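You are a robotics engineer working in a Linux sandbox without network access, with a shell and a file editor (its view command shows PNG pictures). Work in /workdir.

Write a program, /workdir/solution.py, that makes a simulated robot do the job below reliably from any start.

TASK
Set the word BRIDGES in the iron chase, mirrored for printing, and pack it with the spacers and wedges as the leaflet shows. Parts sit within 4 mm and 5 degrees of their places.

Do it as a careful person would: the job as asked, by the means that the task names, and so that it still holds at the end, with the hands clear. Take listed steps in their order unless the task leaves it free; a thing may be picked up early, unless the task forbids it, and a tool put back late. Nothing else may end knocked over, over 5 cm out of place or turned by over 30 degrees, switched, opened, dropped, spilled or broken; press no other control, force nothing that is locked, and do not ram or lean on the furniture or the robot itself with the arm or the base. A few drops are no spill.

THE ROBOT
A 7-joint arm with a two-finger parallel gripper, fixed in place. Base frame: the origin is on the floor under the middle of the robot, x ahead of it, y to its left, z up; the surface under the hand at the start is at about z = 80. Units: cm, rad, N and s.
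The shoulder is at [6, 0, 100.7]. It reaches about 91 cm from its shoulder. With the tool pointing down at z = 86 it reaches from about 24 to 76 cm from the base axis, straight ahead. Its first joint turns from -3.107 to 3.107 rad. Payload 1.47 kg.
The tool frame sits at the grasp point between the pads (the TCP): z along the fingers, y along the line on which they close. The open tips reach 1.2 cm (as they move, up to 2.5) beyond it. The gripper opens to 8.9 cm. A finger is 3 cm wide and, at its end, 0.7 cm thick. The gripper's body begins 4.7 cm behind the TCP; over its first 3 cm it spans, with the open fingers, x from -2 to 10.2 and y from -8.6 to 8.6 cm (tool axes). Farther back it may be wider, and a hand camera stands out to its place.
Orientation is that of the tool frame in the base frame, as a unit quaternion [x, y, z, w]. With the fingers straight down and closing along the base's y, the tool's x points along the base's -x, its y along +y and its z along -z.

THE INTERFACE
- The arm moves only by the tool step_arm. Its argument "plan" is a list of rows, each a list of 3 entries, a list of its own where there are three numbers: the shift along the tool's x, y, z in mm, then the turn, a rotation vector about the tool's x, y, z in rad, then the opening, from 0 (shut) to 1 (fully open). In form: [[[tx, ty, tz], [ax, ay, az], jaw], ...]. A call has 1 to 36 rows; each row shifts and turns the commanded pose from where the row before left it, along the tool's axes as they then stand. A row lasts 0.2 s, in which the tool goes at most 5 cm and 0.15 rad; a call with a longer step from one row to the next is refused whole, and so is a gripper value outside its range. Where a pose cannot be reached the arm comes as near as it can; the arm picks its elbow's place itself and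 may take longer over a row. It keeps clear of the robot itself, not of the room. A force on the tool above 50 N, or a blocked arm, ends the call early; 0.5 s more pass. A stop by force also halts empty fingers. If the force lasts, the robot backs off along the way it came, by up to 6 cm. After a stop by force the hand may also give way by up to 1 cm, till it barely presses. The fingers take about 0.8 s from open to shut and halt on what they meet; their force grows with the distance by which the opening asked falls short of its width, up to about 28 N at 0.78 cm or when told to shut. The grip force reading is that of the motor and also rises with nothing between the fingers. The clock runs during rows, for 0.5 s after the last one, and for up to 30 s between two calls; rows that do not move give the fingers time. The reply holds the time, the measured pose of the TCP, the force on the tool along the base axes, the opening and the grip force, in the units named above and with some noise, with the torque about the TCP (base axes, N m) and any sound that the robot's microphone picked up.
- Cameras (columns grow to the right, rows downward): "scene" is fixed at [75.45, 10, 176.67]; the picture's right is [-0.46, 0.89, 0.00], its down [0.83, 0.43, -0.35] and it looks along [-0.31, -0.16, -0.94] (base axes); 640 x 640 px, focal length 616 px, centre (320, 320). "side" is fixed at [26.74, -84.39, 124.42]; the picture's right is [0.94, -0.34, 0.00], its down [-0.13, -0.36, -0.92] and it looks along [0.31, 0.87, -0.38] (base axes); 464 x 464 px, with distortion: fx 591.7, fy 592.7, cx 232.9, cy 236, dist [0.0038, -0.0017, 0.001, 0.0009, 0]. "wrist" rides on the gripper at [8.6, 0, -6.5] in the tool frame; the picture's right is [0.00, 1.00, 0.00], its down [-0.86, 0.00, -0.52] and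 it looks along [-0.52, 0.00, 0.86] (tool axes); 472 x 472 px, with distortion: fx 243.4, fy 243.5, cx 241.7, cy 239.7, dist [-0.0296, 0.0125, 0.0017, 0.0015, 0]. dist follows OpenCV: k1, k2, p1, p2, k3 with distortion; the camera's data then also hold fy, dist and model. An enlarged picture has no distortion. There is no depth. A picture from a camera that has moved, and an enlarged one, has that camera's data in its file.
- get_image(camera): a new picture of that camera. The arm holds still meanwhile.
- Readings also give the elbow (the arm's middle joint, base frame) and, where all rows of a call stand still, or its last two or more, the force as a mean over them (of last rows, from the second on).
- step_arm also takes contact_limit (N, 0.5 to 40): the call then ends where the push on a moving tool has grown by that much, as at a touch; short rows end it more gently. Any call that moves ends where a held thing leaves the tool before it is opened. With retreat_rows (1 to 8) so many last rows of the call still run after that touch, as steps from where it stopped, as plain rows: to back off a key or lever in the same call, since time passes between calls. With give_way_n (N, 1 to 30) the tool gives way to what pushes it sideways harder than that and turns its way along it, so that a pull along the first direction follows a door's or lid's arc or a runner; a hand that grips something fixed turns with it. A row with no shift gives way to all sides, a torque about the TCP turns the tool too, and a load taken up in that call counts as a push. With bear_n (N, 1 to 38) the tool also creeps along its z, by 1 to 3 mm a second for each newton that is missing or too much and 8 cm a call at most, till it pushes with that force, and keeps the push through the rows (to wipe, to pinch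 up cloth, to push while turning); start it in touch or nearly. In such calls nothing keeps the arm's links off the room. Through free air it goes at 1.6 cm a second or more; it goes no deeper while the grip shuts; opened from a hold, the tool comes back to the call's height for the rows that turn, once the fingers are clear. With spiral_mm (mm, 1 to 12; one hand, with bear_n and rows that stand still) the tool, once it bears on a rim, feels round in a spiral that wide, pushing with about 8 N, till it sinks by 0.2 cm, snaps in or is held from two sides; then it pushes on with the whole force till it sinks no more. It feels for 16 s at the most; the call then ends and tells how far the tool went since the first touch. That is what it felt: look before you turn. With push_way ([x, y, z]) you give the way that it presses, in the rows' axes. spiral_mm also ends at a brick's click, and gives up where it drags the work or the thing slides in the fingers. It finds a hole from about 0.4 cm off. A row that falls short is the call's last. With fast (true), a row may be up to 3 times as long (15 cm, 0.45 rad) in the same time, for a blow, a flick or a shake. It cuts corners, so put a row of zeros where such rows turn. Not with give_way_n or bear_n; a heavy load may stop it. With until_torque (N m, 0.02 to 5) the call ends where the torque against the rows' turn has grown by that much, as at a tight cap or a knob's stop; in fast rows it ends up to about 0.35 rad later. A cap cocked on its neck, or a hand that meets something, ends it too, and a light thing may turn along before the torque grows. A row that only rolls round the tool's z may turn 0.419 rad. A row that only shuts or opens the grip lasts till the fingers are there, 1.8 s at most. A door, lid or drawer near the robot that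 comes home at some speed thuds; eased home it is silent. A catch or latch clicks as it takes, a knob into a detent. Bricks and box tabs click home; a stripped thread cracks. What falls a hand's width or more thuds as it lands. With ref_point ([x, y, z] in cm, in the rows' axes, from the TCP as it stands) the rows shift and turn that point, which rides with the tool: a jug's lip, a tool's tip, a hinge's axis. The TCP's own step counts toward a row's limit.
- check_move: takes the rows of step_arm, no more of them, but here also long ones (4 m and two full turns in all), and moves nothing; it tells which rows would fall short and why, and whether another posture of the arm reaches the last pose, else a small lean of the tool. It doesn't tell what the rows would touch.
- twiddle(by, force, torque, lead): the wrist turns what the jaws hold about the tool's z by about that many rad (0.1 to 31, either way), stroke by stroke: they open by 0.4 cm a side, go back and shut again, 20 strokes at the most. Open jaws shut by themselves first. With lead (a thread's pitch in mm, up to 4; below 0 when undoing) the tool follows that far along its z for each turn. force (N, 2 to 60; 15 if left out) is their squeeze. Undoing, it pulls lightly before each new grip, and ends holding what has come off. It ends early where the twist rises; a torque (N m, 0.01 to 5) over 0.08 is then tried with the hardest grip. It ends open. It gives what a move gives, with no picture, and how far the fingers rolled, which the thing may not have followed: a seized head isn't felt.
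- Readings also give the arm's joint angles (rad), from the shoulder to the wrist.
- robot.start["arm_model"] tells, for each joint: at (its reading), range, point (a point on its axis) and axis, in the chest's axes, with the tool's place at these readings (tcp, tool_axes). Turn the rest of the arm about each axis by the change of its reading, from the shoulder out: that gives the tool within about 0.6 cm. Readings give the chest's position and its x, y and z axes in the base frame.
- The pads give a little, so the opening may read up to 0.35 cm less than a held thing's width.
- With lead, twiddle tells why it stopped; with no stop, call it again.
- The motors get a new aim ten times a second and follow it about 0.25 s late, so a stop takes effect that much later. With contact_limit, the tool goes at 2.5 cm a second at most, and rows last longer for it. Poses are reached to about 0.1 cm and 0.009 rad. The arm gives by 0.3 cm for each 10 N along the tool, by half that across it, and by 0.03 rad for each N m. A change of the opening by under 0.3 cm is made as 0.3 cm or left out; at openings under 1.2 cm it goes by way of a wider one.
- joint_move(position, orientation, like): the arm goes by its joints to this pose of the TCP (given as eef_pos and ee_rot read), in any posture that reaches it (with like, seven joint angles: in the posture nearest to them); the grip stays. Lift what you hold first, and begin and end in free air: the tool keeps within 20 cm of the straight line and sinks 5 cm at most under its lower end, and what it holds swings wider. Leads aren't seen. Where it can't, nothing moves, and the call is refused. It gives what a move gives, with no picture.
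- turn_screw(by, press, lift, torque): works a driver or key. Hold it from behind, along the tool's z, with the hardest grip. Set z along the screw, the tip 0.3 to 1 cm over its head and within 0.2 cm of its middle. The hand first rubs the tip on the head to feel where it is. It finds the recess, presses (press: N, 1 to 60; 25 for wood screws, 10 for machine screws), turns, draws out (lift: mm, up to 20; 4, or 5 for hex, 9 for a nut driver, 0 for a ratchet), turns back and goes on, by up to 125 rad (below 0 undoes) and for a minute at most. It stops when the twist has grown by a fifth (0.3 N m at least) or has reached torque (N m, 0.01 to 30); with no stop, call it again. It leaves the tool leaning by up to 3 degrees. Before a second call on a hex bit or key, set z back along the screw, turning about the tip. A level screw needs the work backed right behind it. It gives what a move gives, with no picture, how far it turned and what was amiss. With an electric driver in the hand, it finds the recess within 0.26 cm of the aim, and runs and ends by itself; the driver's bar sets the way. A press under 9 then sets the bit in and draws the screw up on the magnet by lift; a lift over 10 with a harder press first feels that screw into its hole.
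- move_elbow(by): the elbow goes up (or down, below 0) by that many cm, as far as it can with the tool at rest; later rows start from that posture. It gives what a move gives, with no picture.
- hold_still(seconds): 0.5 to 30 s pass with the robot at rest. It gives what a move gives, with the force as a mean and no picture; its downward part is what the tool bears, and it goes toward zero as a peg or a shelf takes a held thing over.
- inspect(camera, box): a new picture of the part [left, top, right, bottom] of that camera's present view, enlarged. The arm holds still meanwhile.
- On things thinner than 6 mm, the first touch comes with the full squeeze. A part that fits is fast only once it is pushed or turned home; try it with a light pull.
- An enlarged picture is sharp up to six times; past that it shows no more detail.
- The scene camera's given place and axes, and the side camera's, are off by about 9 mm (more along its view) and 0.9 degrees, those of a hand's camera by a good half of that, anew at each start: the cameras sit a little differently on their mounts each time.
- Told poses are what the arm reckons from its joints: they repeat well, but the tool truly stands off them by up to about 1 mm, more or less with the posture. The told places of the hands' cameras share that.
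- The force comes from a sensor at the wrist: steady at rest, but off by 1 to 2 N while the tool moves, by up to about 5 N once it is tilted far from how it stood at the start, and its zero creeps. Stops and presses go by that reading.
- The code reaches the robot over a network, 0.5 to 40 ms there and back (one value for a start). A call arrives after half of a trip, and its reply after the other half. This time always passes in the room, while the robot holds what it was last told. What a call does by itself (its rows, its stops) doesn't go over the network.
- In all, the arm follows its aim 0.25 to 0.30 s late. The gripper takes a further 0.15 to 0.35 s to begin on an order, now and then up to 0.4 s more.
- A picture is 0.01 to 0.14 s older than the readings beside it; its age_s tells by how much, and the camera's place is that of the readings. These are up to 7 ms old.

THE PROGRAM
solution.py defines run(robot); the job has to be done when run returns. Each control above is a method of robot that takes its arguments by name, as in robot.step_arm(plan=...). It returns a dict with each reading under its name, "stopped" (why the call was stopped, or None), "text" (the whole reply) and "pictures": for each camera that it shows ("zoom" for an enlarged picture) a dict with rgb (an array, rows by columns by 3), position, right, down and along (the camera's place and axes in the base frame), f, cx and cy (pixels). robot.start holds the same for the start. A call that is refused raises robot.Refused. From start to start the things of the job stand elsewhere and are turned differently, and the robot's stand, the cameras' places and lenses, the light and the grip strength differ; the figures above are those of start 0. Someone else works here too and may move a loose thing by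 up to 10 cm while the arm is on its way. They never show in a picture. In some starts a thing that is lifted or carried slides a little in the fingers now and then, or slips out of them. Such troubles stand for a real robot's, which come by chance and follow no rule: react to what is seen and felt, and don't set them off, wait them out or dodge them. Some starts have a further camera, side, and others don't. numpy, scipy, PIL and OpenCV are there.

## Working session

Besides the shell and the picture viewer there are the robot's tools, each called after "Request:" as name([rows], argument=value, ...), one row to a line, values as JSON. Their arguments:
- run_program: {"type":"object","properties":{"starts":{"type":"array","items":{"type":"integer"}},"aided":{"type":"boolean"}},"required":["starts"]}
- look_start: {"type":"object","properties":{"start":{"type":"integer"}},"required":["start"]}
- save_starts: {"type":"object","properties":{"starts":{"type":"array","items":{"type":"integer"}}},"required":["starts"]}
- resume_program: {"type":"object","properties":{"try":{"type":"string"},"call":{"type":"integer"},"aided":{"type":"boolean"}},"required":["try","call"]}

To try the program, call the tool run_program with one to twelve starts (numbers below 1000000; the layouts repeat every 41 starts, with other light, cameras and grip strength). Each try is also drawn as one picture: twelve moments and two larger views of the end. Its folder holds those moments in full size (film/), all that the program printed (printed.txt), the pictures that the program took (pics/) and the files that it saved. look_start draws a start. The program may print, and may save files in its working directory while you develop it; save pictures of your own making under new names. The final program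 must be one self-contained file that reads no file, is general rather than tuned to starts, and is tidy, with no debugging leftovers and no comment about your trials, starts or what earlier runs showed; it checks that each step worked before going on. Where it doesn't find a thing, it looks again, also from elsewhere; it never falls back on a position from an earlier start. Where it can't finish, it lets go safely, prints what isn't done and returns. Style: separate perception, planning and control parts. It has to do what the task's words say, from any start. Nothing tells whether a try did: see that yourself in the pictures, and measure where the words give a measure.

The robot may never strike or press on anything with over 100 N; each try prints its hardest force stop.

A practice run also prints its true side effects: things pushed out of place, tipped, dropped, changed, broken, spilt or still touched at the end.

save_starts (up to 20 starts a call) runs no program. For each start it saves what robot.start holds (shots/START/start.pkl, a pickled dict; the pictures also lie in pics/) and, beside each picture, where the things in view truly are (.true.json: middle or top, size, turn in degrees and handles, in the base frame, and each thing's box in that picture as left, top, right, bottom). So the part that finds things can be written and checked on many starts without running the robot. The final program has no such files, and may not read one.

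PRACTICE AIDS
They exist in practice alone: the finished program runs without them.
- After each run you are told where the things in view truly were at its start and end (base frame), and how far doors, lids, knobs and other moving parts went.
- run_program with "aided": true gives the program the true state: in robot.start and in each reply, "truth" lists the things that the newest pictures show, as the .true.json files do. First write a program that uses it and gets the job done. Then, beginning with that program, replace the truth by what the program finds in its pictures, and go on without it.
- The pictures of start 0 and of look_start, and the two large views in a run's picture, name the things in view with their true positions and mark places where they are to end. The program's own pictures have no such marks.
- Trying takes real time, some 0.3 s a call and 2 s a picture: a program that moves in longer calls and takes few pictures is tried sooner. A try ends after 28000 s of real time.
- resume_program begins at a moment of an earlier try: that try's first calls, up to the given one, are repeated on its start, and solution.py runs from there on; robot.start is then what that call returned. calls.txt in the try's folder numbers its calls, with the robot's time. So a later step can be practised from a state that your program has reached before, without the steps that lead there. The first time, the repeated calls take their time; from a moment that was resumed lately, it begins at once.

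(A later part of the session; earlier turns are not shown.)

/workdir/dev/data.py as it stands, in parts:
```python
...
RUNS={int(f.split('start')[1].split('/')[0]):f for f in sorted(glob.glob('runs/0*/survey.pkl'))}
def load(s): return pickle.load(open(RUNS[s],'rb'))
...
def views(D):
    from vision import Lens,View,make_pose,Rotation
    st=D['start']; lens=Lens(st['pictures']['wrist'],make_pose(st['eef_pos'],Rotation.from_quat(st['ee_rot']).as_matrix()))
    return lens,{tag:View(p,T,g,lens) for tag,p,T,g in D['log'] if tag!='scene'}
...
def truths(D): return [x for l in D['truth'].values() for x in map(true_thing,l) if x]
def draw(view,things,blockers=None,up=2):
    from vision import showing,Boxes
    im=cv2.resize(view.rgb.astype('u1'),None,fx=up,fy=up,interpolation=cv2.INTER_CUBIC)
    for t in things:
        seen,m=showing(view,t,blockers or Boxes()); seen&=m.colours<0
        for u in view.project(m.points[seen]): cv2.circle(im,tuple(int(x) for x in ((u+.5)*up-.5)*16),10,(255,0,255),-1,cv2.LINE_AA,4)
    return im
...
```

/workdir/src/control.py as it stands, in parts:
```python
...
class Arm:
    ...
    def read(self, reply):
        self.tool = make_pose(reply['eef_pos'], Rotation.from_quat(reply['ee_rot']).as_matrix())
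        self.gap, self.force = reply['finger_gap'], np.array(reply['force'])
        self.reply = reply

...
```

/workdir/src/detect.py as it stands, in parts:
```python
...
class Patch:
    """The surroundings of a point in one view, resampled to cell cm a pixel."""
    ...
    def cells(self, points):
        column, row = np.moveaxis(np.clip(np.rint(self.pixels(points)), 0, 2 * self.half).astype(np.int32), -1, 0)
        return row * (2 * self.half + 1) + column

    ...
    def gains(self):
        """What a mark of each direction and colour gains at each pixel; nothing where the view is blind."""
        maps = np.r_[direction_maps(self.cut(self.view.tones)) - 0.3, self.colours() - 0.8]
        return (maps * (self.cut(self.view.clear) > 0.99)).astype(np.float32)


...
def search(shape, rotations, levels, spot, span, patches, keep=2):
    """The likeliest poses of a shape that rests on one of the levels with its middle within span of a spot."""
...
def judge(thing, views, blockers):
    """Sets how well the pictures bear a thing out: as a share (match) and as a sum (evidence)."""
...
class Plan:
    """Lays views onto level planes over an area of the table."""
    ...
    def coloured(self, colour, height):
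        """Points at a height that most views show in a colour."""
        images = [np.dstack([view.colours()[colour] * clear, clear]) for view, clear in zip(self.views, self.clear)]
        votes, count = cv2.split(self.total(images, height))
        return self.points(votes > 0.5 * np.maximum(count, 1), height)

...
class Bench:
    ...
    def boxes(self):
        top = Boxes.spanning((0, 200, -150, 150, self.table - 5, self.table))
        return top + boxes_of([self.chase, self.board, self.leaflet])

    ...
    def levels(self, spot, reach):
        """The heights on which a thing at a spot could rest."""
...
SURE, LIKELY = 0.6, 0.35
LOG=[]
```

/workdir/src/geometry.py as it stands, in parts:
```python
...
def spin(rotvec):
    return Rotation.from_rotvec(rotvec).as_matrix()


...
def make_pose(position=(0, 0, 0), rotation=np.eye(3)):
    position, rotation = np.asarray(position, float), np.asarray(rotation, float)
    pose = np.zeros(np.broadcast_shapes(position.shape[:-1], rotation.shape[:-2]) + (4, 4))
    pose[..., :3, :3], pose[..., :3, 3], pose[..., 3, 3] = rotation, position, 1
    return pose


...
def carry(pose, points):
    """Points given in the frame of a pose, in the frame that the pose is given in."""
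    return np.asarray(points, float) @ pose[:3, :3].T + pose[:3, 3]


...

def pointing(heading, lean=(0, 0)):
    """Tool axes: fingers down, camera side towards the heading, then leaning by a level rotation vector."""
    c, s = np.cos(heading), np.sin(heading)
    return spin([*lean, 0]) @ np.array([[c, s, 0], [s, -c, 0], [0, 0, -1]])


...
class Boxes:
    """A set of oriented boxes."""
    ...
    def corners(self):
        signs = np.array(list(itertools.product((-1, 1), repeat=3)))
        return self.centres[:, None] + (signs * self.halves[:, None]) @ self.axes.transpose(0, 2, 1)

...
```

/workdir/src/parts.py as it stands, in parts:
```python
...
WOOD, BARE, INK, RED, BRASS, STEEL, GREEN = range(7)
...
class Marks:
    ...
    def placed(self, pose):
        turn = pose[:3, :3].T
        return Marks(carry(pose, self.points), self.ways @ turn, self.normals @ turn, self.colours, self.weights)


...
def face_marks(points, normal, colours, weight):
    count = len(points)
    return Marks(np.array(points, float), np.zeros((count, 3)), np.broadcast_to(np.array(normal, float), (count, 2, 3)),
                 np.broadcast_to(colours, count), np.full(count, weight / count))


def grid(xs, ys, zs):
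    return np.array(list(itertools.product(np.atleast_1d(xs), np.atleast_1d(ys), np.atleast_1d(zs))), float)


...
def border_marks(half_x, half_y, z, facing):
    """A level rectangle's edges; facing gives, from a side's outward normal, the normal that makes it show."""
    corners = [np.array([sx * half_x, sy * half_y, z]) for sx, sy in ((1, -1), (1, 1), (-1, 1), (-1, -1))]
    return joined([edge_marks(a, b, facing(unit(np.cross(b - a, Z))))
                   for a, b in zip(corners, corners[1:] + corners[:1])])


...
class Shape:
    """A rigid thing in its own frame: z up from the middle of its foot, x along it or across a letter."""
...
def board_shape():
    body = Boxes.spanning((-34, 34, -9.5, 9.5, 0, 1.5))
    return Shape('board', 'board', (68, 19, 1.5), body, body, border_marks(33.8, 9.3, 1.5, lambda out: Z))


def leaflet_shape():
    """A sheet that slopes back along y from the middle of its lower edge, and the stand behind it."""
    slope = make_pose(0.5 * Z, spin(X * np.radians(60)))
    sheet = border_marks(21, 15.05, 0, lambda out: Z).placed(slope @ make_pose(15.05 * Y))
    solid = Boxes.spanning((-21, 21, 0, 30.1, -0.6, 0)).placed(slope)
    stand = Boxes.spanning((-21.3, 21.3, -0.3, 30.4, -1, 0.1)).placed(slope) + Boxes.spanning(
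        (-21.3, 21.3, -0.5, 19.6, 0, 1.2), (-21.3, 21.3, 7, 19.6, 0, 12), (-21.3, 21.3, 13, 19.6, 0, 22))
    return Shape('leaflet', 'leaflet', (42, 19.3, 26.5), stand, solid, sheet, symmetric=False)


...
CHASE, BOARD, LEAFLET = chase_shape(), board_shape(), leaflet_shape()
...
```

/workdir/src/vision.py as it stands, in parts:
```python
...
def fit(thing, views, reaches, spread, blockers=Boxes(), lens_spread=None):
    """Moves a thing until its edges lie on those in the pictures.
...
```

```bash
cd /workdir && cat src/detect.py
```

```text
from vision import *
DIRECTIONS = 8


def direction_maps(tones):
    """How clearly an edge of each direction passes within a pixel."""
    tones = cv2.GaussianBlur(tones, (0, 0), 0.7)
    level = cv2.blur(tones[..., 0], (7, 7))[..., None] + 25
    gx, gy = (cv2.Sobel(tones, -1, *order) / (4 * level) for order in ((1, 0), (0, 1)))
    cosine, sine, power = (gy * gy - gx * gx).sum(2), -2 * (gx * gy).sum(2), (gx * gx + gy * gy).sum(2) + 1e-9
    clear = power / (power + 0.04 ** 2 + 0.7 * cv2.blur(power, (7, 7)))
    maps = [clear * np.maximum((cosine * np.cos(a) + sine * np.sin(a)) / power, 0) ** 2
            for a in (2 * np.pi * k / DIRECTIONS for k in range(DIRECTIONS))]
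    return np.array([0.7 * cv2.dilate(m, np.ones((3, 3), np.uint8)) + 0.7 * m for m in np.float32(maps)])


class Patch:
    """The surroundings of a point in one view, resampled to cell cm a pixel."""

    def __init__(self, view, point, radius, cell):
        self.view, self.cell, self.half = view, cell, int(radius / cell) + 2
        self.middle, self.zoom = view.project(point), view.scale(point) * cell
        self.rgb = self.cut(view.rgb) / view.lens.white

    def cut(self, image):
        fine = int(np.ceil(self.zoom))
        side = 2 * self.half + 1
        corner = self.middle - self.zoom * (self.half + 0.5 - 0.5 / fine)
        warp = np.c_[np.eye(2) * self.zoom / fine, corner]
        cut = cv2.warpAffine(image, warp, (side * fine,) * 2, flags=cv2.INTER_LINEAR | cv2.WARP_INVERSE_MAP,
                             borderMode=cv2.BORDER_REPLICATE)
        return cv2.resize(cut, (side, side), interpolation=cv2.INTER_AREA)

    def pixels(self, points):
        return (self.view.project(points) - self.middle) / self.zoom + self.half

    def cells(self, points):
        column, row = np.moveaxis(np.clip(np.rint(self.pixels(points)), 0, 2 * self.half).astype(np.int32), -1, 0)
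        return row * (2 * self.half + 1) + column

    def colours(self):
        return colour_maps(self.rgb, self.cell)

    def gains(self):
        """What a mark of each direction and colour gains at each pixel; nothing where the view is blind."""
        maps = np.r_[direction_maps(self.cut(self.view.tones)) - 0.3, self.colours() - 0.8]
        return (maps * (self.cut(self.view.clear) > 0.99)).astype(np.float32)


def attitudes(shape, cell, upset):
    """Rotations in which a shape may rest: upright, or (upset) leaning, lying and upside down."""
    rests = [np.zeros(3)]
    if upset:
        rests = [way * np.pi / 2 for way in (X, -X)][:1 if shape.symmetric else 2]
        if shape.radius < 3:
            rests += [Y * np.pi / 2, -Y * np.pi / 2, X * np.pi]
            rests += [lean * np.array([np.cos(a), np.sin(a), 0])
                      for lean in (0.25, 0.52) for a in np.arange(8) * np.pi / 4]
        else:
            rests += [X * 0.45, -X * 0.45, Y * 0.8 / shape.radius, -Y * 0.8 / shape.radius]
    turn = np.pi if shape.symmetric and not upset else 2 * np.pi
    yaws = np.linspace(0, turn, int(turn * shape.radius / (3 * cell)) + 1, endpoint=False)
    return np.array([spin(Z * yaw) @ rest for rest in spin(rests) for yaw in yaws])


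def search(shape, rotations, levels, spot, span, patches, keep=2):
    """The likeliest poses of a shape that rests on one of the levels with its middle within span of a spot."""
    marks = shape.marks[::max(1, len(shape.marks.points) // 110)]
    share = shape.marks.weights.sum() / marks.weights.sum()
    lows = (shape.boxes.corners().reshape(-1, 3) @ rotations[:, 2].T).min(0)
    places = np.c_[spot[:2] - rotations[:, :2, 2] * shape.size[2] / 2, -lows]
    poses = np.concatenate([make_pose(places + Z * level, rotations) for level in levels])
    turns = poses[:, :3, :3].transpose(0, 2, 1)
    points, ways = marks.points @ turns + poses[:, None, :3, 3], marks.ways @ turns
    steps = np.arange(-span, span + 1e-6, 2 * patches[0][0].cell)
    shifts, scores = grid(steps, steps, 0), 0
    for patch, gains in patches:
        towards = np.einsum('hij,hi->hj', poses[:, :3, :3], unit(patch.view.eye[:3, 3] - poses[:, :3, 3]))
        facing = np.einsum('mki,hi->hmk', marks.normals, towards).max(2)
        weights = np.float32(marks.weights * (facing > np.where(marks.colours < 0, 0.03, 0.25)))
        way = patch.pixels(points + 0.01 * ways) - patch.pixels(points)
        direction = np.rint(np.arctan2(way[..., 1], way[..., 0]) / np.pi * DIRECTIONS).astype(np.int32) % DIRECTIONS
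        cells = np.where(marks.colours < 0, direction, DIRECTIONS + marks.colours) * gains[0].size + patch.cells(points)
        moves = patch.cells(spot + shifts) - patch.cells(spot)
        table = gains.ravel()
        scores = scores + np.array([np.einsum('hm,hm->h', table.take(cells + move, mode='clip'), weights)
                                    for move in moves])
    best = []
    for _ in range(keep):
        shift, which = np.unravel_index(np.argmax(scores), scores.shape)
        best.append(Thing(shape, shifted(poses[which], shifts[shift]), 0, scores[shift, which] * share / len(patches)))
        scores[:, np.einsum('hij,ij->h', poses[:, :3, :3], poses[which, :3, :3]) > 2.85] = -np.inf
    return best


def best_views(views, point, radius, count, blockers):
    """The views that show most of the surroundings of a point."""
    ring = point + grid([-radius, 0, radius], [-radius, 0, radius], 0)
    shares = np.array([view.shows(ring, blockers).mean() if view.frames(point) else 0 for view in views])
    order = np.argsort(-shares - 1e-3 * np.array([view.scale(point) for view in views]))
    return [views[i] for i in order[:count] if shares[i] > 0.4]


def judge(thing, views, blockers):
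    """Sets how well the pictures bear a thing out: as a share (match) and as a sum (evidence)."""
    sums = np.zeros((2, 2))
    for view in views:
        seen, marks = showing(view, thing, blockers)
        edges, faces = marks[seen & (marks.colours < 0)], marks[seen & (marks.colours >= 0)]
        if len(edges.points) > 5:
            slack = max(0.06 * view.scale(thing.centre), 0.9)
            _, offsets, strength = view.edges_near(edges, 1.7 * slack)
            sums[0] += edges.weights @ (strength * np.exp(-0.5 * (offsets / slack) ** 2)), edges.weights.sum()
        if len(faces.points):
            patch = Patch(view, thing.centre, 1.3 * thing.shape.radius + 1.5, 0.08)
            colours = patch.colours().reshape(GREEN + 1, -1)
            sums[1] += faces.weights @ colours[faces.colours, patch.cells(faces.points)], faces.weights.sum()
    edge_share, colour_share = sums[:, 0] / np.maximum(sums[:, 1], 3)
    thing.match = edge_share * colour_share
    thing.evidence = (sums[:, 0] - [0.3, 0.8] * sums[:, 1]).sum() / max(len(views), 1)
    return thing


def refine(thing, views, blockers, doubt=1.0):
    """Fits a thing in all six ways, starting doubt times a search step off at most, and judges it."""
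    lean = 0.25 * doubt * np.array([1, 2.5 / max(thing.shape.radius, 2.5)])
    reaches = [0.3, 0.25, 0.2, 0.15, 0.1, 0.08][0 if doubt > 0.5 else 2:]
    return judge(fit(thing, views, reaches, [0.5, 0.5, 0.4 * doubt, *lean, 0.15], blockers), views, blockers)


class Plan:
    """Lays views onto level planes over an area of the table."""
    CELL = 0.2

    def __init__(self, views, middle, half_size, table, blockers):
        self.corner = np.array(middle[:2]) - half_size
        self.shape = tuple(int(2 * half / self.CELL) for half in half_size)
        self.views, self.table, self.clear = views, table, [view.clear * view.clear_of(blockers) for view in views]

    def total(self, images, height):
        """The sum of images, one for each view, on the plane at a height over the table."""
        total = np.zeros(self.shape + images[0].shape[2:], np.float32)
        for image, view in zip(images, self.views):
            plane = np.c_[Y * self.CELL, X * self.CELL, np.r_[self.corner, self.table + height] - view.eye[:3, 3]]
            warp = np.c_[view.focal * X, view.focal * Y, [*view.centre, 1]] @ view.eye[:3, :3].T @ plane
            frame = grid([0, view.size[0]], [0, view.size[1]], 1) @ np.linalg.inv(warp).T
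            frame = frame[:, :2] / np.maximum(frame[:, 2:], 1e-6)
            (left, top), (right, bottom) = np.clip([frame.min(0), frame.max(0)], 0, self.shape[::-1]).astype(int)
            if right > left and bottom > top:
                part = total[top:bottom, left:right]
                part += cv2.warpPerspective(image, warp @ [[1, 0, left], [0, 1, top], Z], part.shape[1::-1],
                                            flags=cv2.INTER_LINEAR | cv2.WARP_INVERSE_MAP)
        return total

    def points(self, where, heights):
        rows, columns = np.nonzero(where)
        return np.c_[self.corner + self.CELL * np.c_[rows, columns], self.table + np.broadcast_to(heights, self.shape)[where]]

    def coloured(self, colour, height):
        """Points at a height that most views show in a colour."""
        images = [np.dstack([view.colours()[colour] * clear, clear]) for view, clear in zip(self.views, self.clear)]
        votes, count = cv2.split(self.total(images, height))
        return self.points(votes > 0.5 * np.maximum(count, 1), height)

    def raised(self, grain, heights, fewest, shading):
        """Points where the views agree about details of a grain (cm) far better at a height than on the table."""
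        details = [self.detail(view, clear, grain, shading) for view, clear in zip(self.views, self.clear)]
        result, best = np.zeros(self.shape), np.maximum(self.agreement(details, 0, grain)[0] + 0.25, 0.5)
        for height in heights:
            agreement, count = self.agreement(details, height, grain)
            better = (agreement > best) & (count > fewest - 0.5)
            result[better], best[better] = height, agreement[better]
        return self.points(ndimage.binary_opening(result > 0, np.ones((3, 3))), result)

    def detail(self, view, clear, grain, shading):
        """Local contrast in brightness (weighted by shading) and hue, its square, and where the view is clear."""
        blur = grain * view.focal / (view.eye[2, 3] - self.table)
        fine, coarse = (cv2.GaussianBlur(view.tones, (0, 0), k * blur)[..., ::2] for k in (1, 2.7))
        detail = (fine - coarse) * np.float32([shading, 1]) / (coarse[..., :1] + 25)
        power = cv2.GaussianBlur((detail ** 2).sum(2), (0, 0), 2.7 * blur)
        detail *= (clear / np.sqrt(power + (0.005 + 0.007 * shading) ** 2))[..., None]
        return np.dstack([detail, (detail ** 2).sum(2), clear])

    def agreement(self, details, height, grain):
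        first, second, squares, count = cv2.split(self.total(details, height))
        shared, possible = first ** 2 + second ** 2 - squares, np.maximum(count - 1, 0) * (squares + 0.15 * count) + 1e-3
        shared, possible = (cv2.GaussianBlur(m, (0, 0), 3.5 * grain / self.CELL) for m in (shared, possible))
        return shared / possible, count


def tiles(points, spacing, fewest):
    """The middles of the squares of a grid that hold at least so many of the points."""
    if not len(points):
        return points
    squares, which, counts = np.unique(np.rint(points[:, :2] / spacing), axis=0, return_inverse=True, return_counts=True)
    return np.c_[squares * spacing, np.bincount(which.ravel(), points[:, 2]) / counts][counts >= fewest]


def apart_from(points, boxes, distance):
    return points[boxes.distances(points).min(1, initial=np.inf) > distance] if len(points) else points


def proposals(shapes, spots, views, bench, blockers, upset, tries):
    """Fitted and judged poses of shapes of about one size, from a search round each spot."""
    radius = max(shape.radius for shape in shapes)
    cell = search_cell(shapes[0])
    rotations = {shape: np.concatenate([attitudes(shape, cell, u) for u in {False, upset}]) for shape in shapes}
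    rough = {shape: [] for shape in shapes}
    for spot in spots:
        chosen = best_views(views, spot, min(radius, 4), 3 if upset else 4, blockers)
        patches = [Patch(view, spot, 1.1 * radius + 24 * cell, cell) for view in chosen]
        patches = [(patch, patch.gains()) for patch in patches]
        for shape in shapes if patches else ():
            rough[shape] += search(shape, rotations[shape], bench.levels(spot, radius), spot, 12 * cell, patches, 2 + upset)
    found = []
    for things in rough.values():
        kept = []
        for thing in sorted(things, key=lambda t: -t.evidence):
            if len(kept) < tries and not any(alike(thing, other, 0.5, 0.25) for other in kept):
                kept.append(thing)
        found += [refine(thing, best_views(views, thing.centre, min(radius, 4), 5, blockers), blockers) for thing in kept]
    return found


def search_cell(shape):
    return 0.1 if shape.radius < 3 else 0.16


def alike(a, b, distance, angle):
    return (np.linalg.norm(a.centre - b.centre) < distance
            and np.linalg.norm(rotvec_of(a.pose[:3, :3].T @ b.pose[:3, :3])) < angle)


def choose(things, wanted, taken, least):
    """The best things that are among the wanted shapes and overlap neither each other nor the taken boxes."""
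    wanted, chosen = list(wanted), []
    for thing in sorted(things, key=lambda t: -t.evidence):
        if thing.shape in wanted and thing.match > least and thing.boxes.gaps(taken, 0).min() > -0.35:
            wanted.remove(thing.shape)
            chosen.append(thing)
            taken = taken + thing.boxes
    return chosen


def without(shapes, things):
    shapes = list(shapes)
    for thing in things:
        shapes.remove(thing.shape)
    return shapes


def boxes_of(things):
    return sum((thing.boxes for thing in things), Boxes())


def solids_of(things):
    return sum((thing.solid for thing in things), Boxes())


def find_parts(wanted, views, plan, bench, known):
    """The wanted shapes that the views show, and the raised points that nothing accounts for."""
    raised = plan.raised(0.11, np.arange(0.25, 5.6, 0.25), 3, 1.0)
    seeds = {'letter': raised, 'spacer': np.concatenate([plan.coloured(RED, h) for h in (1.4, 3.0)]),
             'wedge': np.concatenate([plan.coloured(BRASS, h) for h in (1.4, 3.0, 5.0)])}
    found = []
    for upset, least in ((False, SURE), (True, LIKELY)):
        for group in ([LONG_WEDGE], [SHORT_WEDGE], [LONG_SPACER], [SHORT_SPACER], LETTERS):
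            missing = without(wanted, found)
            shapes = [shape for shape in group if shape in missing]
            if shapes:
                taken = boxes_of(known + found)
                points = apart_from(seeds[shapes[0].kind], taken + bench.boxes if group is LETTERS else taken, 0.8)
                spots = tiles(points, 24 * search_cell(shapes[0]), 6)
                things = proposals(shapes, spots, views, bench, bench.solid + solids_of(known + found), upset, 14 if upset else 6)
                LOG.append((upset,len(spots),things))
                found += choose(things, missing, taken + bench.boxes, least)
    return found, apart_from(raised, boxes_of(known + found) + bench.boxes, 1.0)


@dataclass
class Bench:
    """The things that stay: the table, the board, the chase and the leaflet."""
    chase: Thing
    board: Thing
    leaflet: Thing

    @property
    def table(self):
        return self.board.pose[2, 3]

    @property
    def boxes(self):
        top = Boxes.spanning((0, 200, -150, 150, self.table - 5, self.table))
        return top + boxes_of([self.chase, self.board, self.leaflet])

    @property
    def solid(self):
        return solids_of([self.chase, self.board, self.leaflet])

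    def levels(self, spot, reach):
        """The heights on which a thing at a spot could rest."""
        levels = []
        for thing, half, level in ((self.chase, np.array(CHASE_ROOM) / 2, self.chase.pose[2, 3] + CHASE_FLOOR),
                                   (self.board, np.array(BOARD.size[:2]) / 2, self.chase.pose[2, 3])):
            outside = (np.abs(carry(inverse(thing.pose), spot)[:2]) - half).max()
            if outside < 2:
                levels.append(level)
            if outside < -2 - reach * (thing is self.board):
                return levels
        return levels + [self.table]
SURE, LIKELY = 0.6, 0.35
LOG=[]
```

```bash
cd /workdir && cat build.py dev/data.py dev/e5.py dev/t1.py dev/t5.py; ls dev runs shots | head -120
```

```text
"""usage: build.py module... (files in src/ or paths) -> solution.py"""
import sys,re,os
mods=sys.argv[1:] or 'head geometry hand parts perception planning control job'.split()
out=[]
for m in mods:
    s=open(m if os.path.exists(m) and m.endswith('.py') else f'src/{m}.py').read()
    s=re.sub(r'^from \w+ import \*\n','',s,flags=re.M)
    out.append(s.strip('\n'))
open('solution.py','w').write('\n\n\n'.join(out)+'\n')
import py_compile; py_compile.compile('solution.py',cfile='/tmp/x.pyc',doraise=True); print(len(open('solution.py').readlines()),'lines')
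import pickle,glob,sys,time
sys.path.insert(0,'src'); sys.path.insert(0,'dev')
import numpy as np, cv2
np.set_printoptions(precision=2,suppress=True,linewidth=200)
RUNS={int(f.split('start')[1].split('/')[0]):f for f in sorted(glob.glob('runs/0*/survey.pkl'))}
def load(s): return pickle.load(open(RUNS[s],'rb'))
def sheet(ims,cols,name='pics/m1.png'):
    h=max(i.shape[0] for i in ims); w=max(i.shape[1] for i in ims); rows=-(-len(ims)//cols); m=np.zeros((rows*h,cols*w,3),'u1')
    for k,i in enumerate(ims):
        if i.ndim==2: i=np.dstack([i]*3)
        m[k//cols*h:k//cols*h+i.shape[0],k%cols*w:k%cols*w+i.shape[1]]=np.clip(i,0,255)
    cv2.imwrite(name,m[...,::-1])
def views(D):
    from vision import Lens,View,make_pose,Rotation
    st=D['start']; lens=Lens(st['pictures']['wrist'],make_pose(st['eef_pos'],Rotation.from_quat(st['ee_rot']).as_matrix()))
    return lens,{tag:View(p,T,g,lens) for tag,p,T,g in D['log'] if tag!='scene'}
def true_thing(t):
    import parts as P
    n=t['name']; S={s.name.lower():s for s in P.LETTERS+[P.LONG_SPACER,P.SHORT_SPACER,P.LONG_WEDGE,P.SHORT_WEDGE]}
    S.update({'iron chase':P.CHASE,'typesetting board':P.BOARD})
    s=S.get(n.replace(' block',''))
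    if n=='printing forme leaflet': return P.Thing(P.LEAFLET,P.make_pose([t['centre'][0]-9.65,t['centre'][1],80],P.spin(P.Z*np.radians(t['yaw']))))
    if s is None: return None
    T=P.Thing(s,P.make_pose([*t['centre'][:2],t['foot_top_z'][0]],P.spin(P.Z*np.radians(t['yaw'])))); T.t=t; return T
def truths(D): return [x for l in D['truth'].values() for x in map(true_thing,l) if x]
def draw(view,things,blockers=None,up=2):
    from vision import showing,Boxes
    im=cv2.resize(view.rgb.astype('u1'),None,fx=up,fy=up,interpolation=cv2.INTER_CUBIC)
    for t in things:
        seen,m=showing(view,t,blockers or Boxes()); seen&=m.colours<0
        for u in view.project(m.points[seen]): cv2.circle(im,tuple(int(x) for x in ((u+.5)*up-.5)*16),10,(255,0,255),-1,cv2.LINE_AA,4)
    return im
def cut(view,im,P,half,n=200,up=2):
    u=(view.project(np.array(P))+.5)*up; w=half*view.scale(np.array(P))*up
    M=np.array([[n/2/w,0,n/2-u[0]*n/2/w],[0,n/2/w,n/2-u[1]*n/2/w]]); return cv2.warpAffine(im,M,(n,n),flags=cv2.INTER_LINEAR)
from control import *
import pickle
def run(robot):
    a=Arm(robot); log=[]
    T={}
    def note(st):
        for t in st.get('truth',[]):
            if 'centre' in t and 'size' in t and not any(o['centre']==t['centre'] for o in T.setdefault(t['name'],[])): T[t['name']].append(t)
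    note(robot.start)
    w=robot.start['pictures']['wrist']
    mount=inverse(a.tool)@make_pose(w['position'],np.array([w['right'],w['down'],w['along']]).T)
    def shoot(tag,box,cam='wrist'):
        r=robot.inspect(camera=cam,box=[int(round(b)) for b in box]); note(r)
        log.append((tag,r['pictures']['zoom'],a.tool.copy(),a.gap))
    def reach(T):
        W=T[:3,3]-24.7*T[:3,2]; s=np.array([6,0,100.7]); t=s-W; t=unit(t-(t@T[:3,2])*T[:3,2]); return np.linalg.norm(W+7.6*t-s)
    def look(tag,P,dist,wish,h,beta,half,zmin):
        ray=np.array([0,np.sin(beta),np.cos(beta)]); out=unit(np.r_[P[:2],0])
        for k in np.arange(0,1,0.1):
            d=unit(np.array(wish)+k*out); R0=pointing(h); R=swing(R0@mount[:3,:3]@ray,d)@R0
            Tl=make_pose(P-dist*d-R@mount[:3,3],R)
            low=(finger_boxes(0)+wrist_boxes()).placed(Tl).corners()[...,2].min()
            if low<zmin: Tl=shifted(Tl,d*(zmin-low)/d[2])
            if reach(Tl)<61 and np.hypot(*Tl[:2,3])>26: break
        s=stance_of(Tl)
        if not a.can_follow([s]): print(tag,'cannot',np.round(s,2),robot.check_move(plan=a.rows(between(a.aim,s,20,.6)))['text'][:300]); return
        ok=a.follow([s]); 
        if not ok: print(tag,k,np.round(s,2),np.round(a.tool[:3,3]-s[:3],2),a.reply['joint angles'],a.reply['stopped'])
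        cy=w['cy']+w['f']*np.tan(beta); cy=max(cy,half)
        shoot(tag,[w['cx']-half,cy-half,w['cx']+half,cy+half] if half<230 else [0,0,472,472])
    a.opening=0
    a.follow([np.r_[a.aim[:2],114,a.aim[3:]],np.r_[40,0,114,0,0,-0.35]])

    shoot('first',[0,0,472,472]); n=robot.start['pictures']['scene']['rgb'].shape; shoot('scene',[0,0,n[1],n[0]],'scene')
    C=np.array(T['iron chase'][0]['centre']); d=np.radians
    look('high0',C+[4,0,0],40,[0,0,-1],0,d(-12),236,109)
    i=0
    for iy,y in enumerate(np.arange(-40,41,16)):
        for x in (-14,0,14)[::1-2*(iy%2)]:
            P=C+[x,y,0]; look(f's{i}',P,38,[0,0,-1],np.arctan2(P[1],P[0])*0,d(-17),135,109); i+=1
    for i,(h,wish,dist) in enumerate([(90,(0.1,0,-1),30),(90,(0.2,-0.55,-1),20),(90,(.1,0.25,-1),21),(0,(0.5,0,-1),22),(0,(0.05,0,-1),20),(-90,(.1,-0.25,-1),21),(-90,(0.2,0.55,-1),20),(-90,(0.1,0,-1),30)]):
        look(f'cal{i}',C,dist,wish,d(h),d(-17),150,87)
    a.follow([np.r_[40,0,105,0,0,0]])
    pickle.dump(dict(log=log,truth=T,mount=mount,start={k:robot.start[k] for k in ('pictures','eef_pos','ee_rot')}),open('survey.pkl','wb'))
    print('t',a.reply['t'])
from data import *
from vision import *
out={}
for s in sorted(RUNS):
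    D=load(s); lens,V=views(D); T=truths(D); ch=[t for t in T if t.shape is CHASE][0]; t0=time.time()
    S=[v for k,v in V.items() if k[0] in 'sh']; C=[v for k,v in V.items() if k[0]=='c']
    c=fit(ch,S,[1.2,.8,.5,.3,.2],[1,1,1,0,0,.05])
    c=fit(c,S+C,[1.5,1.2,1,.8,.6,.4,.3,.2,.12,.1],[1,1,.5,0,0,.03],lens_spread=[.5]*3+[.012]*3)
    ch2=inverse(lens.told)@lens.mount
    per=[(fit(c,[v],[.15,.1],[.2,.2,0,0,0,.01]).pose-c.pose)[:2,3] for v in C]
    b=fit([t for t in T if t.shape is BOARD][0],S,[.5,.3,.2],[1,1,1,0,0,.03]); L=[t for t in T if t.shape is LEAFLET]
    l=fit(L[0],S,[.8,.5,.3,.2],[1,1,1,0,0,.03]).pose-L[0].pose if L else np.eye(4)
    print(s,'mount',(lens.mount-lens.told)[:3,3],rotvec_of(ch2[:3,:3])*100,'chase',(c.pose-ch.pose)[:3,3],'per view sd',np.std(per,0),'board',(b.pose-c.pose)[:3,3],'leaf',l[:3,3],round(time.time()-t0,1))
    out[s]=(lens.mount,c.pose)
pickle.dump(out,open('dev/mounts.pkl','wb'))
from data import *
from detect import *
import detect
M=pickle.load(open('dev/mounts.pkl','rb')); ims=[]
ALL=LETTERS+[LONG_SPACER,LONG_SPACER,SHORT_SPACER,LONG_WEDGE,SHORT_WEDGE]
def nm(s): return ''.join(w[0] for w in s.name.split()) if s.kind!='letter' else s.name[-1]
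def check(f,T):
    c=[t for t in T if t.shape is f.shape]; t=min(c,key=lambda t:np.linalg.norm(f.centre-t.t['centre'])); d=np.linalg.norm(f.centre-t.t['centre'])
    tilt=np.degrees(np.arccos(f.pose[2,2])); yaw=np.degrees(np.arctan2(f.pose[1,0],f.pose[0,0])); p=180 if f.shape.symmetric else 360; dy=(yaw-t.t['yaw']+p/2)%p-p/2
    if f.shape.kind=='spacer': tilt=min(tilt,180-tilt)
    return d<.35 and abs(tilt-t.t['tilt'])<6 and (abs(dy)<5 or t.t['tilt']>10),d,tilt,t.t['tilt'],dy
if __name__=='__main__':
  for s in map(int,sys.argv[1:]):
    D=load(s); lens,V=views(D); T=truths(D); lens.mount,cp=M[s]; S=[v for k,v in V.items() if k[0] in 's']; t0=time.time()
    w=np.median(np.concatenate([sample(v.rgb,v.project(P)) for v in S for P in [carry(cp,grid([-6,0,6],[-2,2],.4))] if v.shows(P).all()]),0); lens.white=np.float32(w/w.mean())
    bench=Bench(Thing(CHASE,cp),Thing(BOARD,shifted(cp,[-3.2,0,-1.5])),Thing(LEAFLET,shifted(cp,[7.45,-1.4,-1.5])))
    plan=Plan(S,cp[:3,3]-[2,0,0],(26,52),bench.table,bench.leaflet.solid); detect.LOG.clear()
    F,rest=find_parts(ALL,S,plan,bench,[])
    print(s,f'{time.time()-t0:.0f}s',[(int(u),n) for u,n,_ in LOG],'rest',len(rest),'missing',[nm(x) for x in without(ALL,F)])
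    o=''
    for f in F:
        ok,d,tilt,tt,dy=check(f,T); riv=[x for _,_,l in LOG for x in l if np.linalg.norm(x.centre-f.centre)<2 and not check(x,T)[0] and x is not f]
        r=max(riv,key=lambda x:x.evidence) if riv else None
        o+=f" {nm(f.shape)} {f.match:.2f}/{f.evidence:.0f}"+(f"({nm(r.shape)} {r.match:.2f}/{r.evidence:.0f})" if r else '')+(f"[t{tilt:.0f}/{tt} d{d:.2f}]" if tt or not ok else '')+('' if ok else ' BAD!')
        if tt or not ok:
            for v in best_views(S,f.centre,2,3,Boxes()): ims.append(cut(v,draw(v,[f]),f.centre,3.5,170))
    print(o,'| false best',max([x.match for _,_,l in LOG for x in l if all(np.linalg.norm(x.centre-f.centre)>1.2*f.shape.radius+1 for f in F)],default=0))
  if ims: sheet(ims,9,'pics/m%d.png'%(1+(len(sys.argv)%2)))
dev:
base0.py
cal0.py
cal1.py
cal2.py
data.py
e1.py
e2.py
e3.py
e4.py
e5.py
ext.py
glyphmasks.pkl
mont.py
mounts.pkl
t1.py
t2.py
t3.py
t4.py
t5.py
tools_truth.py
v1.py

runs:
002_start1
003_start1
004_start0
005_start0
006_start0
007_start0
008_start8
009_start8
010_start0
010_start10
010_start11
010_start13
010_start14
010_start17
010_start19
010_start2
010_start4
010_start9

shots:
0
1
10
11
12
13
14
15
16
17
18
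19
2
3
4
5
6
7
8
9
```

View /workdir/start0/pics/000_scene.png

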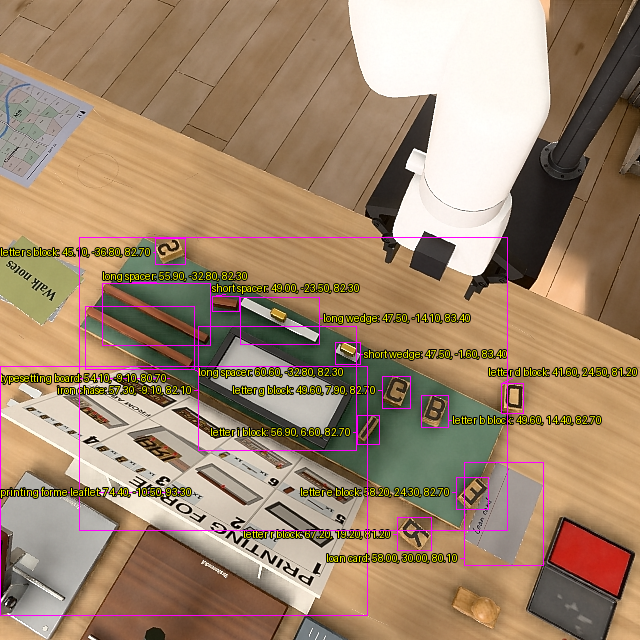

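View /workdir/start0/pics/000_wrist.png

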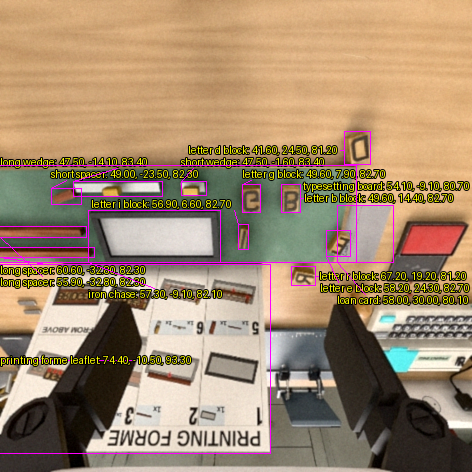

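View /workdir/start0/pics/000_side.png

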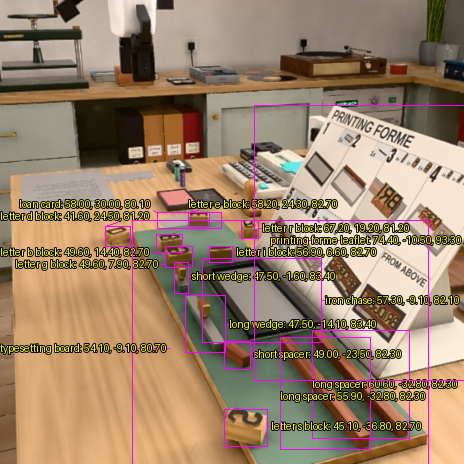

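```bash
cd /workdir && cat > /tmp/q.py <<'E'
import pickle,json,glob,numpy as np
np.set_printoptions(precision=2,suppress=True,linewidth=200)
for s in range(20):
    st=pickle.load(open(f'shots/{s}/start.pkl','rb'))
    if s==0: print(st.keys()); print(st['arm_model'])
    T={}
    for f in glob.glob(f'shots/{s}/pics/*.true.json'):
        j=json.load(open(f)); j=j if isinstance(j,list) else j.get('things',j)
        for t in j: T[t['name']]=t
    c=np.array(T['iron chase']['centre'])
    print(s,st['eef_pos'],st['chest position'],round(st['joint angles'][6],1),c,T['iron chase']['yaw'],np.array(T['typesetting board']['centre'])-c,np.array(T['printing forme leaflet']['centre'])-c,[T.get(f'letter {x} block',{}).get('yaw') for x in 'si'])
E
python3 /tmp/q.py; cat runs/007_start0/calls.txt | head -20; ls runs/007_start0
```

```text
dict_keys(['stopped', 'text', 't', 'eef_pos', 'ee_rot', 'force', 'wrist_torque', 'finger_gap', 'grip_force', 'joint angles', 'elbow', 'chest position', 'chest axes', 'pictures', 'arm_model'])
{'at': [1.47602, -0.60057, -0.8868, 1.79385, -0.46077, 1.73713, -2.53788], 'range': [[-3.05433, 3.05433], [-2.02458, 2.05949], [-3.05433, 3.05433], [-0.05236, 3.15905], [-3.05433, 3.05433], [-1.65806, 3.10669], [-3.05433, 3.05433]], 'point': [[6.0, 0.0, 0.0], [6.0, 0.0, 0.0], [4.43, -16.48, 24.17], [8.74, -14.14, 26.05], [37.57, 1.52, 38.57], [37.57, 1.52, 38.57], [43.84, 5.82, 28.87]], 'axis': [[0.0, 0.0, 1.0], [-0.9955, 0.0946, 0.0], [-0.0535, -0.5626, 0.825], [-0.5685, 0.6964, 0.438], [0.8124, 0.5591, 0.1657], [-0.5668, 0.8238, -0.0005], [0.0005, -0.0004, -1.0]], 'slides': [False, False, False, False, False, False, False], 'tcp': [43.84, 5.81, 13.89], 'tool_axes': [[-1.0, 0.001, -0.0005], [0.001, 1.0, -0.0004], [0.0005, -0.0004, -1.0]]}
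0 [43.83, 5.83, 114.59] [0.0, 0.01, 100.71] -2.5 [57.3 -9.1 82.1] -90.0 [-3.2  0.  -1.4] [17.1 -1.4 11.2] [-126.0, 81.0]
1 3.0 s step_arm
2 4.9 s step_arm
3 6.7 s step_arm
4 7.4 s step_arm
5 8.2 s step_arm
6 8.9 s step_arm
7 9.7 s step_arm
8 10.4 s step_arm
9 11.2 s step_arm
10 11.9 s step_arm
11 12.7 s step_arm
12 13.4 s step_arm
13 14.1 s step_arm
14 14.9 s step_arm
15 15.6 s step_arm
16 16.4 s step_arm
17 17.1 s step_arm
18 17.9 s step_arm
19 18.6 s step_arm
20 19.4 s step_arm
calls.txt
film
film.png
log.pkl
pics
printed.txt
solution.pyTraceback (most recent call last):
  File "/tmp/q.py", line 10, in <module>
    c=np.array(T['iron chase']['centre'])
               ~^^^^^^^^^^^^^^
KeyError: 'iron chase'
```

```bash
cd /workdir && sed -i "s/    c=np.array(T\['iron chase'\]/    if 'iron chase' not in T or 'printing forme leaflet' not in T or 'typesetting board' not in T: print(s,st['eef_pos'],st['chest position'],'hidden'); continue\n&/; s/if s==0:.*/pass/" /tmp/q.py && python3 /tmp/q.py
```

```text
0 [43.83, 5.83, 114.59] [0.0, 0.01, 100.71] -2.5 [57.3 -9.1 82.1] -90.0 [-3.2  0.  -1.4] [17.1 -1.4 11.2] [-126.0, 81.0]
1 [48.11, -23.2, 106.25] [-0.02, 0.01, 100.72] hidden
2 [41.67, -21.88, 113.17] [0.0, -0.01, 100.7] hidden
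3 [42.84, -21.02, 106.03] [0.02, 0.02, 100.7] 2.6 [ 67.3 -14.1  82.1] -90.0 [-3.2  0.  -1.4] [17.1 -1.4 11.2] [-95.0, -25.0]
4 [43.11, -3.71, 114.31] [-0.01, 0.01, 100.7] 2.5 [57.3 -9.1 82.1] -90.0 [-3.2  0.  -1.4] [17.1 -1.4 11.2] [98.0, 38.0]
5 [39.11, -2.67, 111.73] [-0.01, 0.01, 100.71] -2.6 [57.3 -9.1 82.1] -90.0 [-3.2  0.  -1.4] [17.1 -1.4 11.2] [-46.0, 8.0]
6 [32.63, -30.83, 107.88] [-0.02, -0.0, 100.7] hidden
7 [35.57, -29.64, 113.94] [0.01, 0.02, 100.69] hidden
8 [41.78, 28.71, 106.61] [-0.0, 0.0, 100.7] hidden
9 [34.87, -11.51, 115.06] [-0.0, 0.02, 100.7] hidden
10 [36.67, 13.76, 110.62] [-0.02, -0.02, 100.7] -2.4 [52.3  0.9 82.1] -90.0 [-3.2  0.  -1.4] [17.1 -1.4 11.2] [83.0, -141.0]
11 [38.94, 23.76, 105.83] [-0.0, -0.0, 100.7] hidden
12 [41.79, 19.89, 106.51] [0.0, -0.0, 100.7] hidden
13 [37.13, -26.47, 111.6] [-0.0, 0.02, 100.69] hidden
14 [35.57, 29.62, 111.16] [0.01, -0.01, 100.69] hidden
15 [38.19, -9.99, 112.46] [0.01, -0.0, 100.71] hidden
16 [38.4, -25.86, 111.32] [-0.02, 0.0, 100.7] 2.5 [52.3 -9.1 82.1] -90.0 [-3.2  0.  -1.4] [17.1 -1.4 11.2] [133.0, -88.0]
17 [38.88, -4.85, 113.7] [0.01, 0.0, 100.69] -2.7 [52.3 -9.1 82.1] -90.0 [-3.2  0.  -1.4] [17.1 -1.4 11.2] [40.0, 9.0]
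18 [39.09, -10.04, 112.12] [-0.0, 0.02, 100.7] 2.3 [57.3 -9.1 82.1] -90.0 [-3.2  0.  -1.4] [17.1 -1.4 11.2] [-11.0, 37.0]
19 [24.86, -41.06, 105.78] [0.0, 0.0, 100.68] hidden
```

```bash
cd /workdir && python3 - <<'E'
import re
p='src/detect.py'; s=open(p).read()
s=s.replace('''def search(shape, rotations, levels, spot, span, patches, keep=2):
    """The likeliest poses of a shape that rests on one of the levels with its middle within span of a spot."""
    marks = shape.marks[::max(1, len(shape.marks.points) // 110)]
    share = shape.marks.weights.sum() / marks.weights.sum()
    lows = (shape.boxes.corners().reshape(-1, 3) @ rotations[:, 2].T).min(0)
    places = np.c_[spot[:2] - rotations[:, :2, 2] * shape.size[2] / 2, -lows]
    poses = np.concatenate([make_pose(places + Z * level, rotations) for level in levels])
''','''def search(shape, rotations, places, span, patches, keep):
    """The likeliest poses of a shape that rests at the height of one of the places, its middle within span of it."""
    marks = shape.marks[::max(1, len(shape.marks.points) // 110)]
    share = shape.marks.weights.sum() / marks.weights.sum()
    lows = (shape.boxes.corners().reshape(-1, 3) @ rotations[:, 2].T).min(0)
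    feet = -np.c_[rotations[:, :2, 2] * shape.size[2] / 2, lows]
    poses = make_pose(places[:, None] + feet, rotations).reshape(-1, 4, 4)
''')
s=s.replace('''        moves = patch.cells(spot + shifts) - patch.cells(spot)
''','''        moves = patch.cells(patch.point + shifts) - patch.cells(patch.point)
''')
s=s.replace('''        self.view, self.cell, self.half = view, cell, int(radius / cell) + 2
''','''        self.view, self.point, self.cell, self.half = view, point, cell, int(radius / cell) + 2
''')
s=s.replace('''        for shape in shapes if patches else ():
            rough[shape] += search(shape, rotations[shape], bench.levels(spot, radius), spot, 12 * cell, patches, 2 + upset)
''','''        places = grid(*spot[:2], bench.levels(spot, radius))
        for shape in shapes if patches else ():
            rough[shape] += search(shape, rotations[shape], places, 12 * cell, patches, 2 + upset)
''')
s=s.replace("                LOG.append((upset,len(spots),things))\n","").replace("SURE, LIKELY = 0.6, 0.35\nLOG=[]","")
s=s.replace("DIRECTIONS = 8\n","DIRECTIONS = 8\nSURE, LIKELY = 0.6, 0.35     # matches\n")
s=s.replace('''@dataclass
class Bench:''','''def find_large(shape, views, places, yaws, cell, blockers=Boxes()):
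    """A large upright thing that stands near one of the places, turned by about one of the yaws."""
    middle = places.mean(0)
    patches = [Patch(view, middle, np.ptp(places, axis=0).max() + 2 * shape.radius, cell) for view in views]
    patches = [(patch, patch.gains()) for patch in patches]
    rough = [search(shape, spin([Z * yaw]), places, 0, patches, 1)[0] for yaw in yaws]
    reaches = cell * np.array([4, 3, 2, 1.5, 1, 0.6])
    fitted = [judge(fit(thing, views, reaches, [2, 2, 0.3, 0, 0, 0.08], blockers), views, blockers, cell)
              for thing in sorted(rough, key=lambda t: -t.evidence)[:3]]
    return max(fitted, key=lambda t: t.evidence)


def find_chase(views, board):
    places = carry(board.pose, grid(np.arange(-24, 24.1, 0.8), np.arange(-9, 9.1, 0.8), BOARD.size[2]))
    return find_large(CHASE, views, places, yaw_of(board.pose) + np.arange(-0.6, 0.61, 0.075), 0.35)


def find_bench(views, table):
    """The board, the chase on it and the leaflet behind it, or None.  Their y axes point away from the robot."""
    green = Plan(views, (60, 0), (35, 70), table, Boxes()).coloured(GREEN, BOARD.size[2])
    if len(green) < 2000:
        return None
    places = np.median(green, axis=0) + grid(np.arange(-9, 9.1, 1.5), np.arange(-18, 18.1, 1.5), -BOARD.size[2])
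    board = find_large(BOARD, views, places, -np.pi / 2 + np.arange(-0.5, 0.51, 0.05), 0.6)
    places = carry(board.pose, grid(np.arange(-15, 15.1), np.arange(6, 22.1), 0))
    leaflet = find_large(LEAFLET, views, places, yaw_of(board.pose) + np.arange(-0.3, 0.31, 0.05), 0.4)
    return Bench(find_chase(views, board), board, leaflet)


@dataclass
class Bench:''')
s=s.replace('''def judge(thing, views, blockers):''','''def judge(thing, views, blockers, tolerance=0.06):''').replace("slack = max(0.06 * view","slack = max(tolerance * view").replace("1.3 * thing.shape.radius + 1.5, 0.08)","1.3 * thing.shape.radius + 1.5, max(tolerance, 0.08))")
open(p,'w').write(s.rstrip('\n')+'\n')
p='src/geometry.py'; s=open(p).read()
s=s.replace('''def pointing(''','''def yaw_of(pose):
    return np.arctan2(pose[1, 0], pose[0, 0])


def tilt_of(pose):
    return np.arccos(np.clip(pose[2, 2], -1, 1))


def pointing(''')
open(p,'w').write(s)
p='src/parts.py'; s=open(p).read()
s=s.replace('''    return Shape('board', 'board', (68, 19, 1.5), body, body, border_marks(33.8, 9.3, 1.5, lambda out: Z))''','''    cover = face_marks(grid([-32, -26, -20, -14, 14, 20, 26, 32], [-8, -3, 3, 8], 1.5), Z, GREEN, 60)
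    return Shape('board', 'board', (68, 19, 1.5), body, body, border_marks(33.8, 9.3, 1.5, lambda out: Z) + cover)''')
s=s.replace('''    sheet = border_marks(21, 15.05, 0, lambda out: Z).placed(slope @ make_pose(15.05 * Y))
''','''    margins = face_marks(np.r_[grid([-20.5, 20.5], np.arange(-14, 15, 2), 0), grid(np.arange(-18, 19, 3), -14.5, 0)], Z, STEEL, 30)
    sheet = (border_marks(21, 15.05, 0, lambda out: Z) + margins).placed(slope @ make_pose(15.05 * Y))
''')
open(p,'w').write(s)
E
cat > dev/t6.py <<'E'
from data import *
from detect import *
ims=[]
for s in sorted(RUNS):
    D=load(s); lens,V=views(D); T=truths(D); t0=time.time(); ch=[t for t in T if t.shape is CHASE][0]
    W=[V['first'],V['high0']]
    b=find_bench(W,80)
    f=lambda t,o:f"{t.pose[:3,3]-ch.pose[:3,3]-o} {np.degrees(yaw_of(t.pose))+90:.1f} m{t.match:.2f}"
    print(s,f'{time.time()-t0:.0f}s',f(b.board,[-3.2,0,-1.5]),f(b.chase,0),f(b.leaflet,[7.45,-1.4,-1.5]))
    if s in(0,9,14): ims+=[draw(v,[b.board,b.chase,b.leaflet],up=1) for v in W]
sheet(ims,3)
E
python3 dev/t6.py
```

```text
0 2s [-0.75  0.44 -0.13] 0.1 m0.80 [-0.79  0.43 -0.22] -0.1 m0.88 [-0.79  0.4  -0.41] -0.2 m0.86
2 2s [-1.35  0.93  0.12] -0.7 m0.58 [-1.37  0.52 -0.06] -0.9 m0.86 [-1.23  0.27  0.15] 0.0 m0.74
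4 2s [-0.2  -0.16  0.39] 0.3 m0.80 [-0.2  -0.15  0.38] 0.4 m0.91 [-0.21 -0.11  0.47] 0.3 m0.92
8 2s [-0.41  0.02  0.07] -0.1 m0.73 [-0.38  0.06  0.13] -0.0 m0.91 [-0.39  0.04  0.28] -0.1 m0.90
9 2s [-0.46  0.37 -0.5 ] -0.3 m0.72 [-0.48  0.27 -0.5 ] -0.3 m0.91 [-0.49  0.28 -0.54] -0.3 m0.90
10 2s [-0.56 -0.38 -0.2 ] -0.6 m0.74 [-0.54 -0.2  -0.15] -0.6 m0.88 [-0.55 -0.29 -0.25] -0.5 m0.78
11 2s [-0.62 -0.55  0.44] -0.1 m0.77 [-0.6  -0.38  0.42] -0.1 m0.94 [-0.63 -0.44  0.51] 0.0 m0.88
13 2s [-0.12  0.27 -0.32] -0.1 m0.82 [-0.11  0.09 -0.33] -0.1 m0.92 [ 0.28 -0.51  0.12] 1.5 m0.80
14 2s [-0.2   0.17  0.31] 0.1 m0.69 [-0.19  0.03  0.31] 0.2 m0.93 [-0.19  0.04  0.37] 0.1 m0.91
17 2s [-0.05  1.11  0.02] -0.0 m0.72 [-0.06  0.93 -0.02] -0.2 m0.88 [-0.05  0.93 -0.04] -0.3 m0.86
19 2s [-0.28 -0.52 -0.49] 0.1 m0.79 [-0.26 -0.52 -0.52] 0.1 m0.93 [-0.09 -0.9  -0.11] 1.2 m0.83
```

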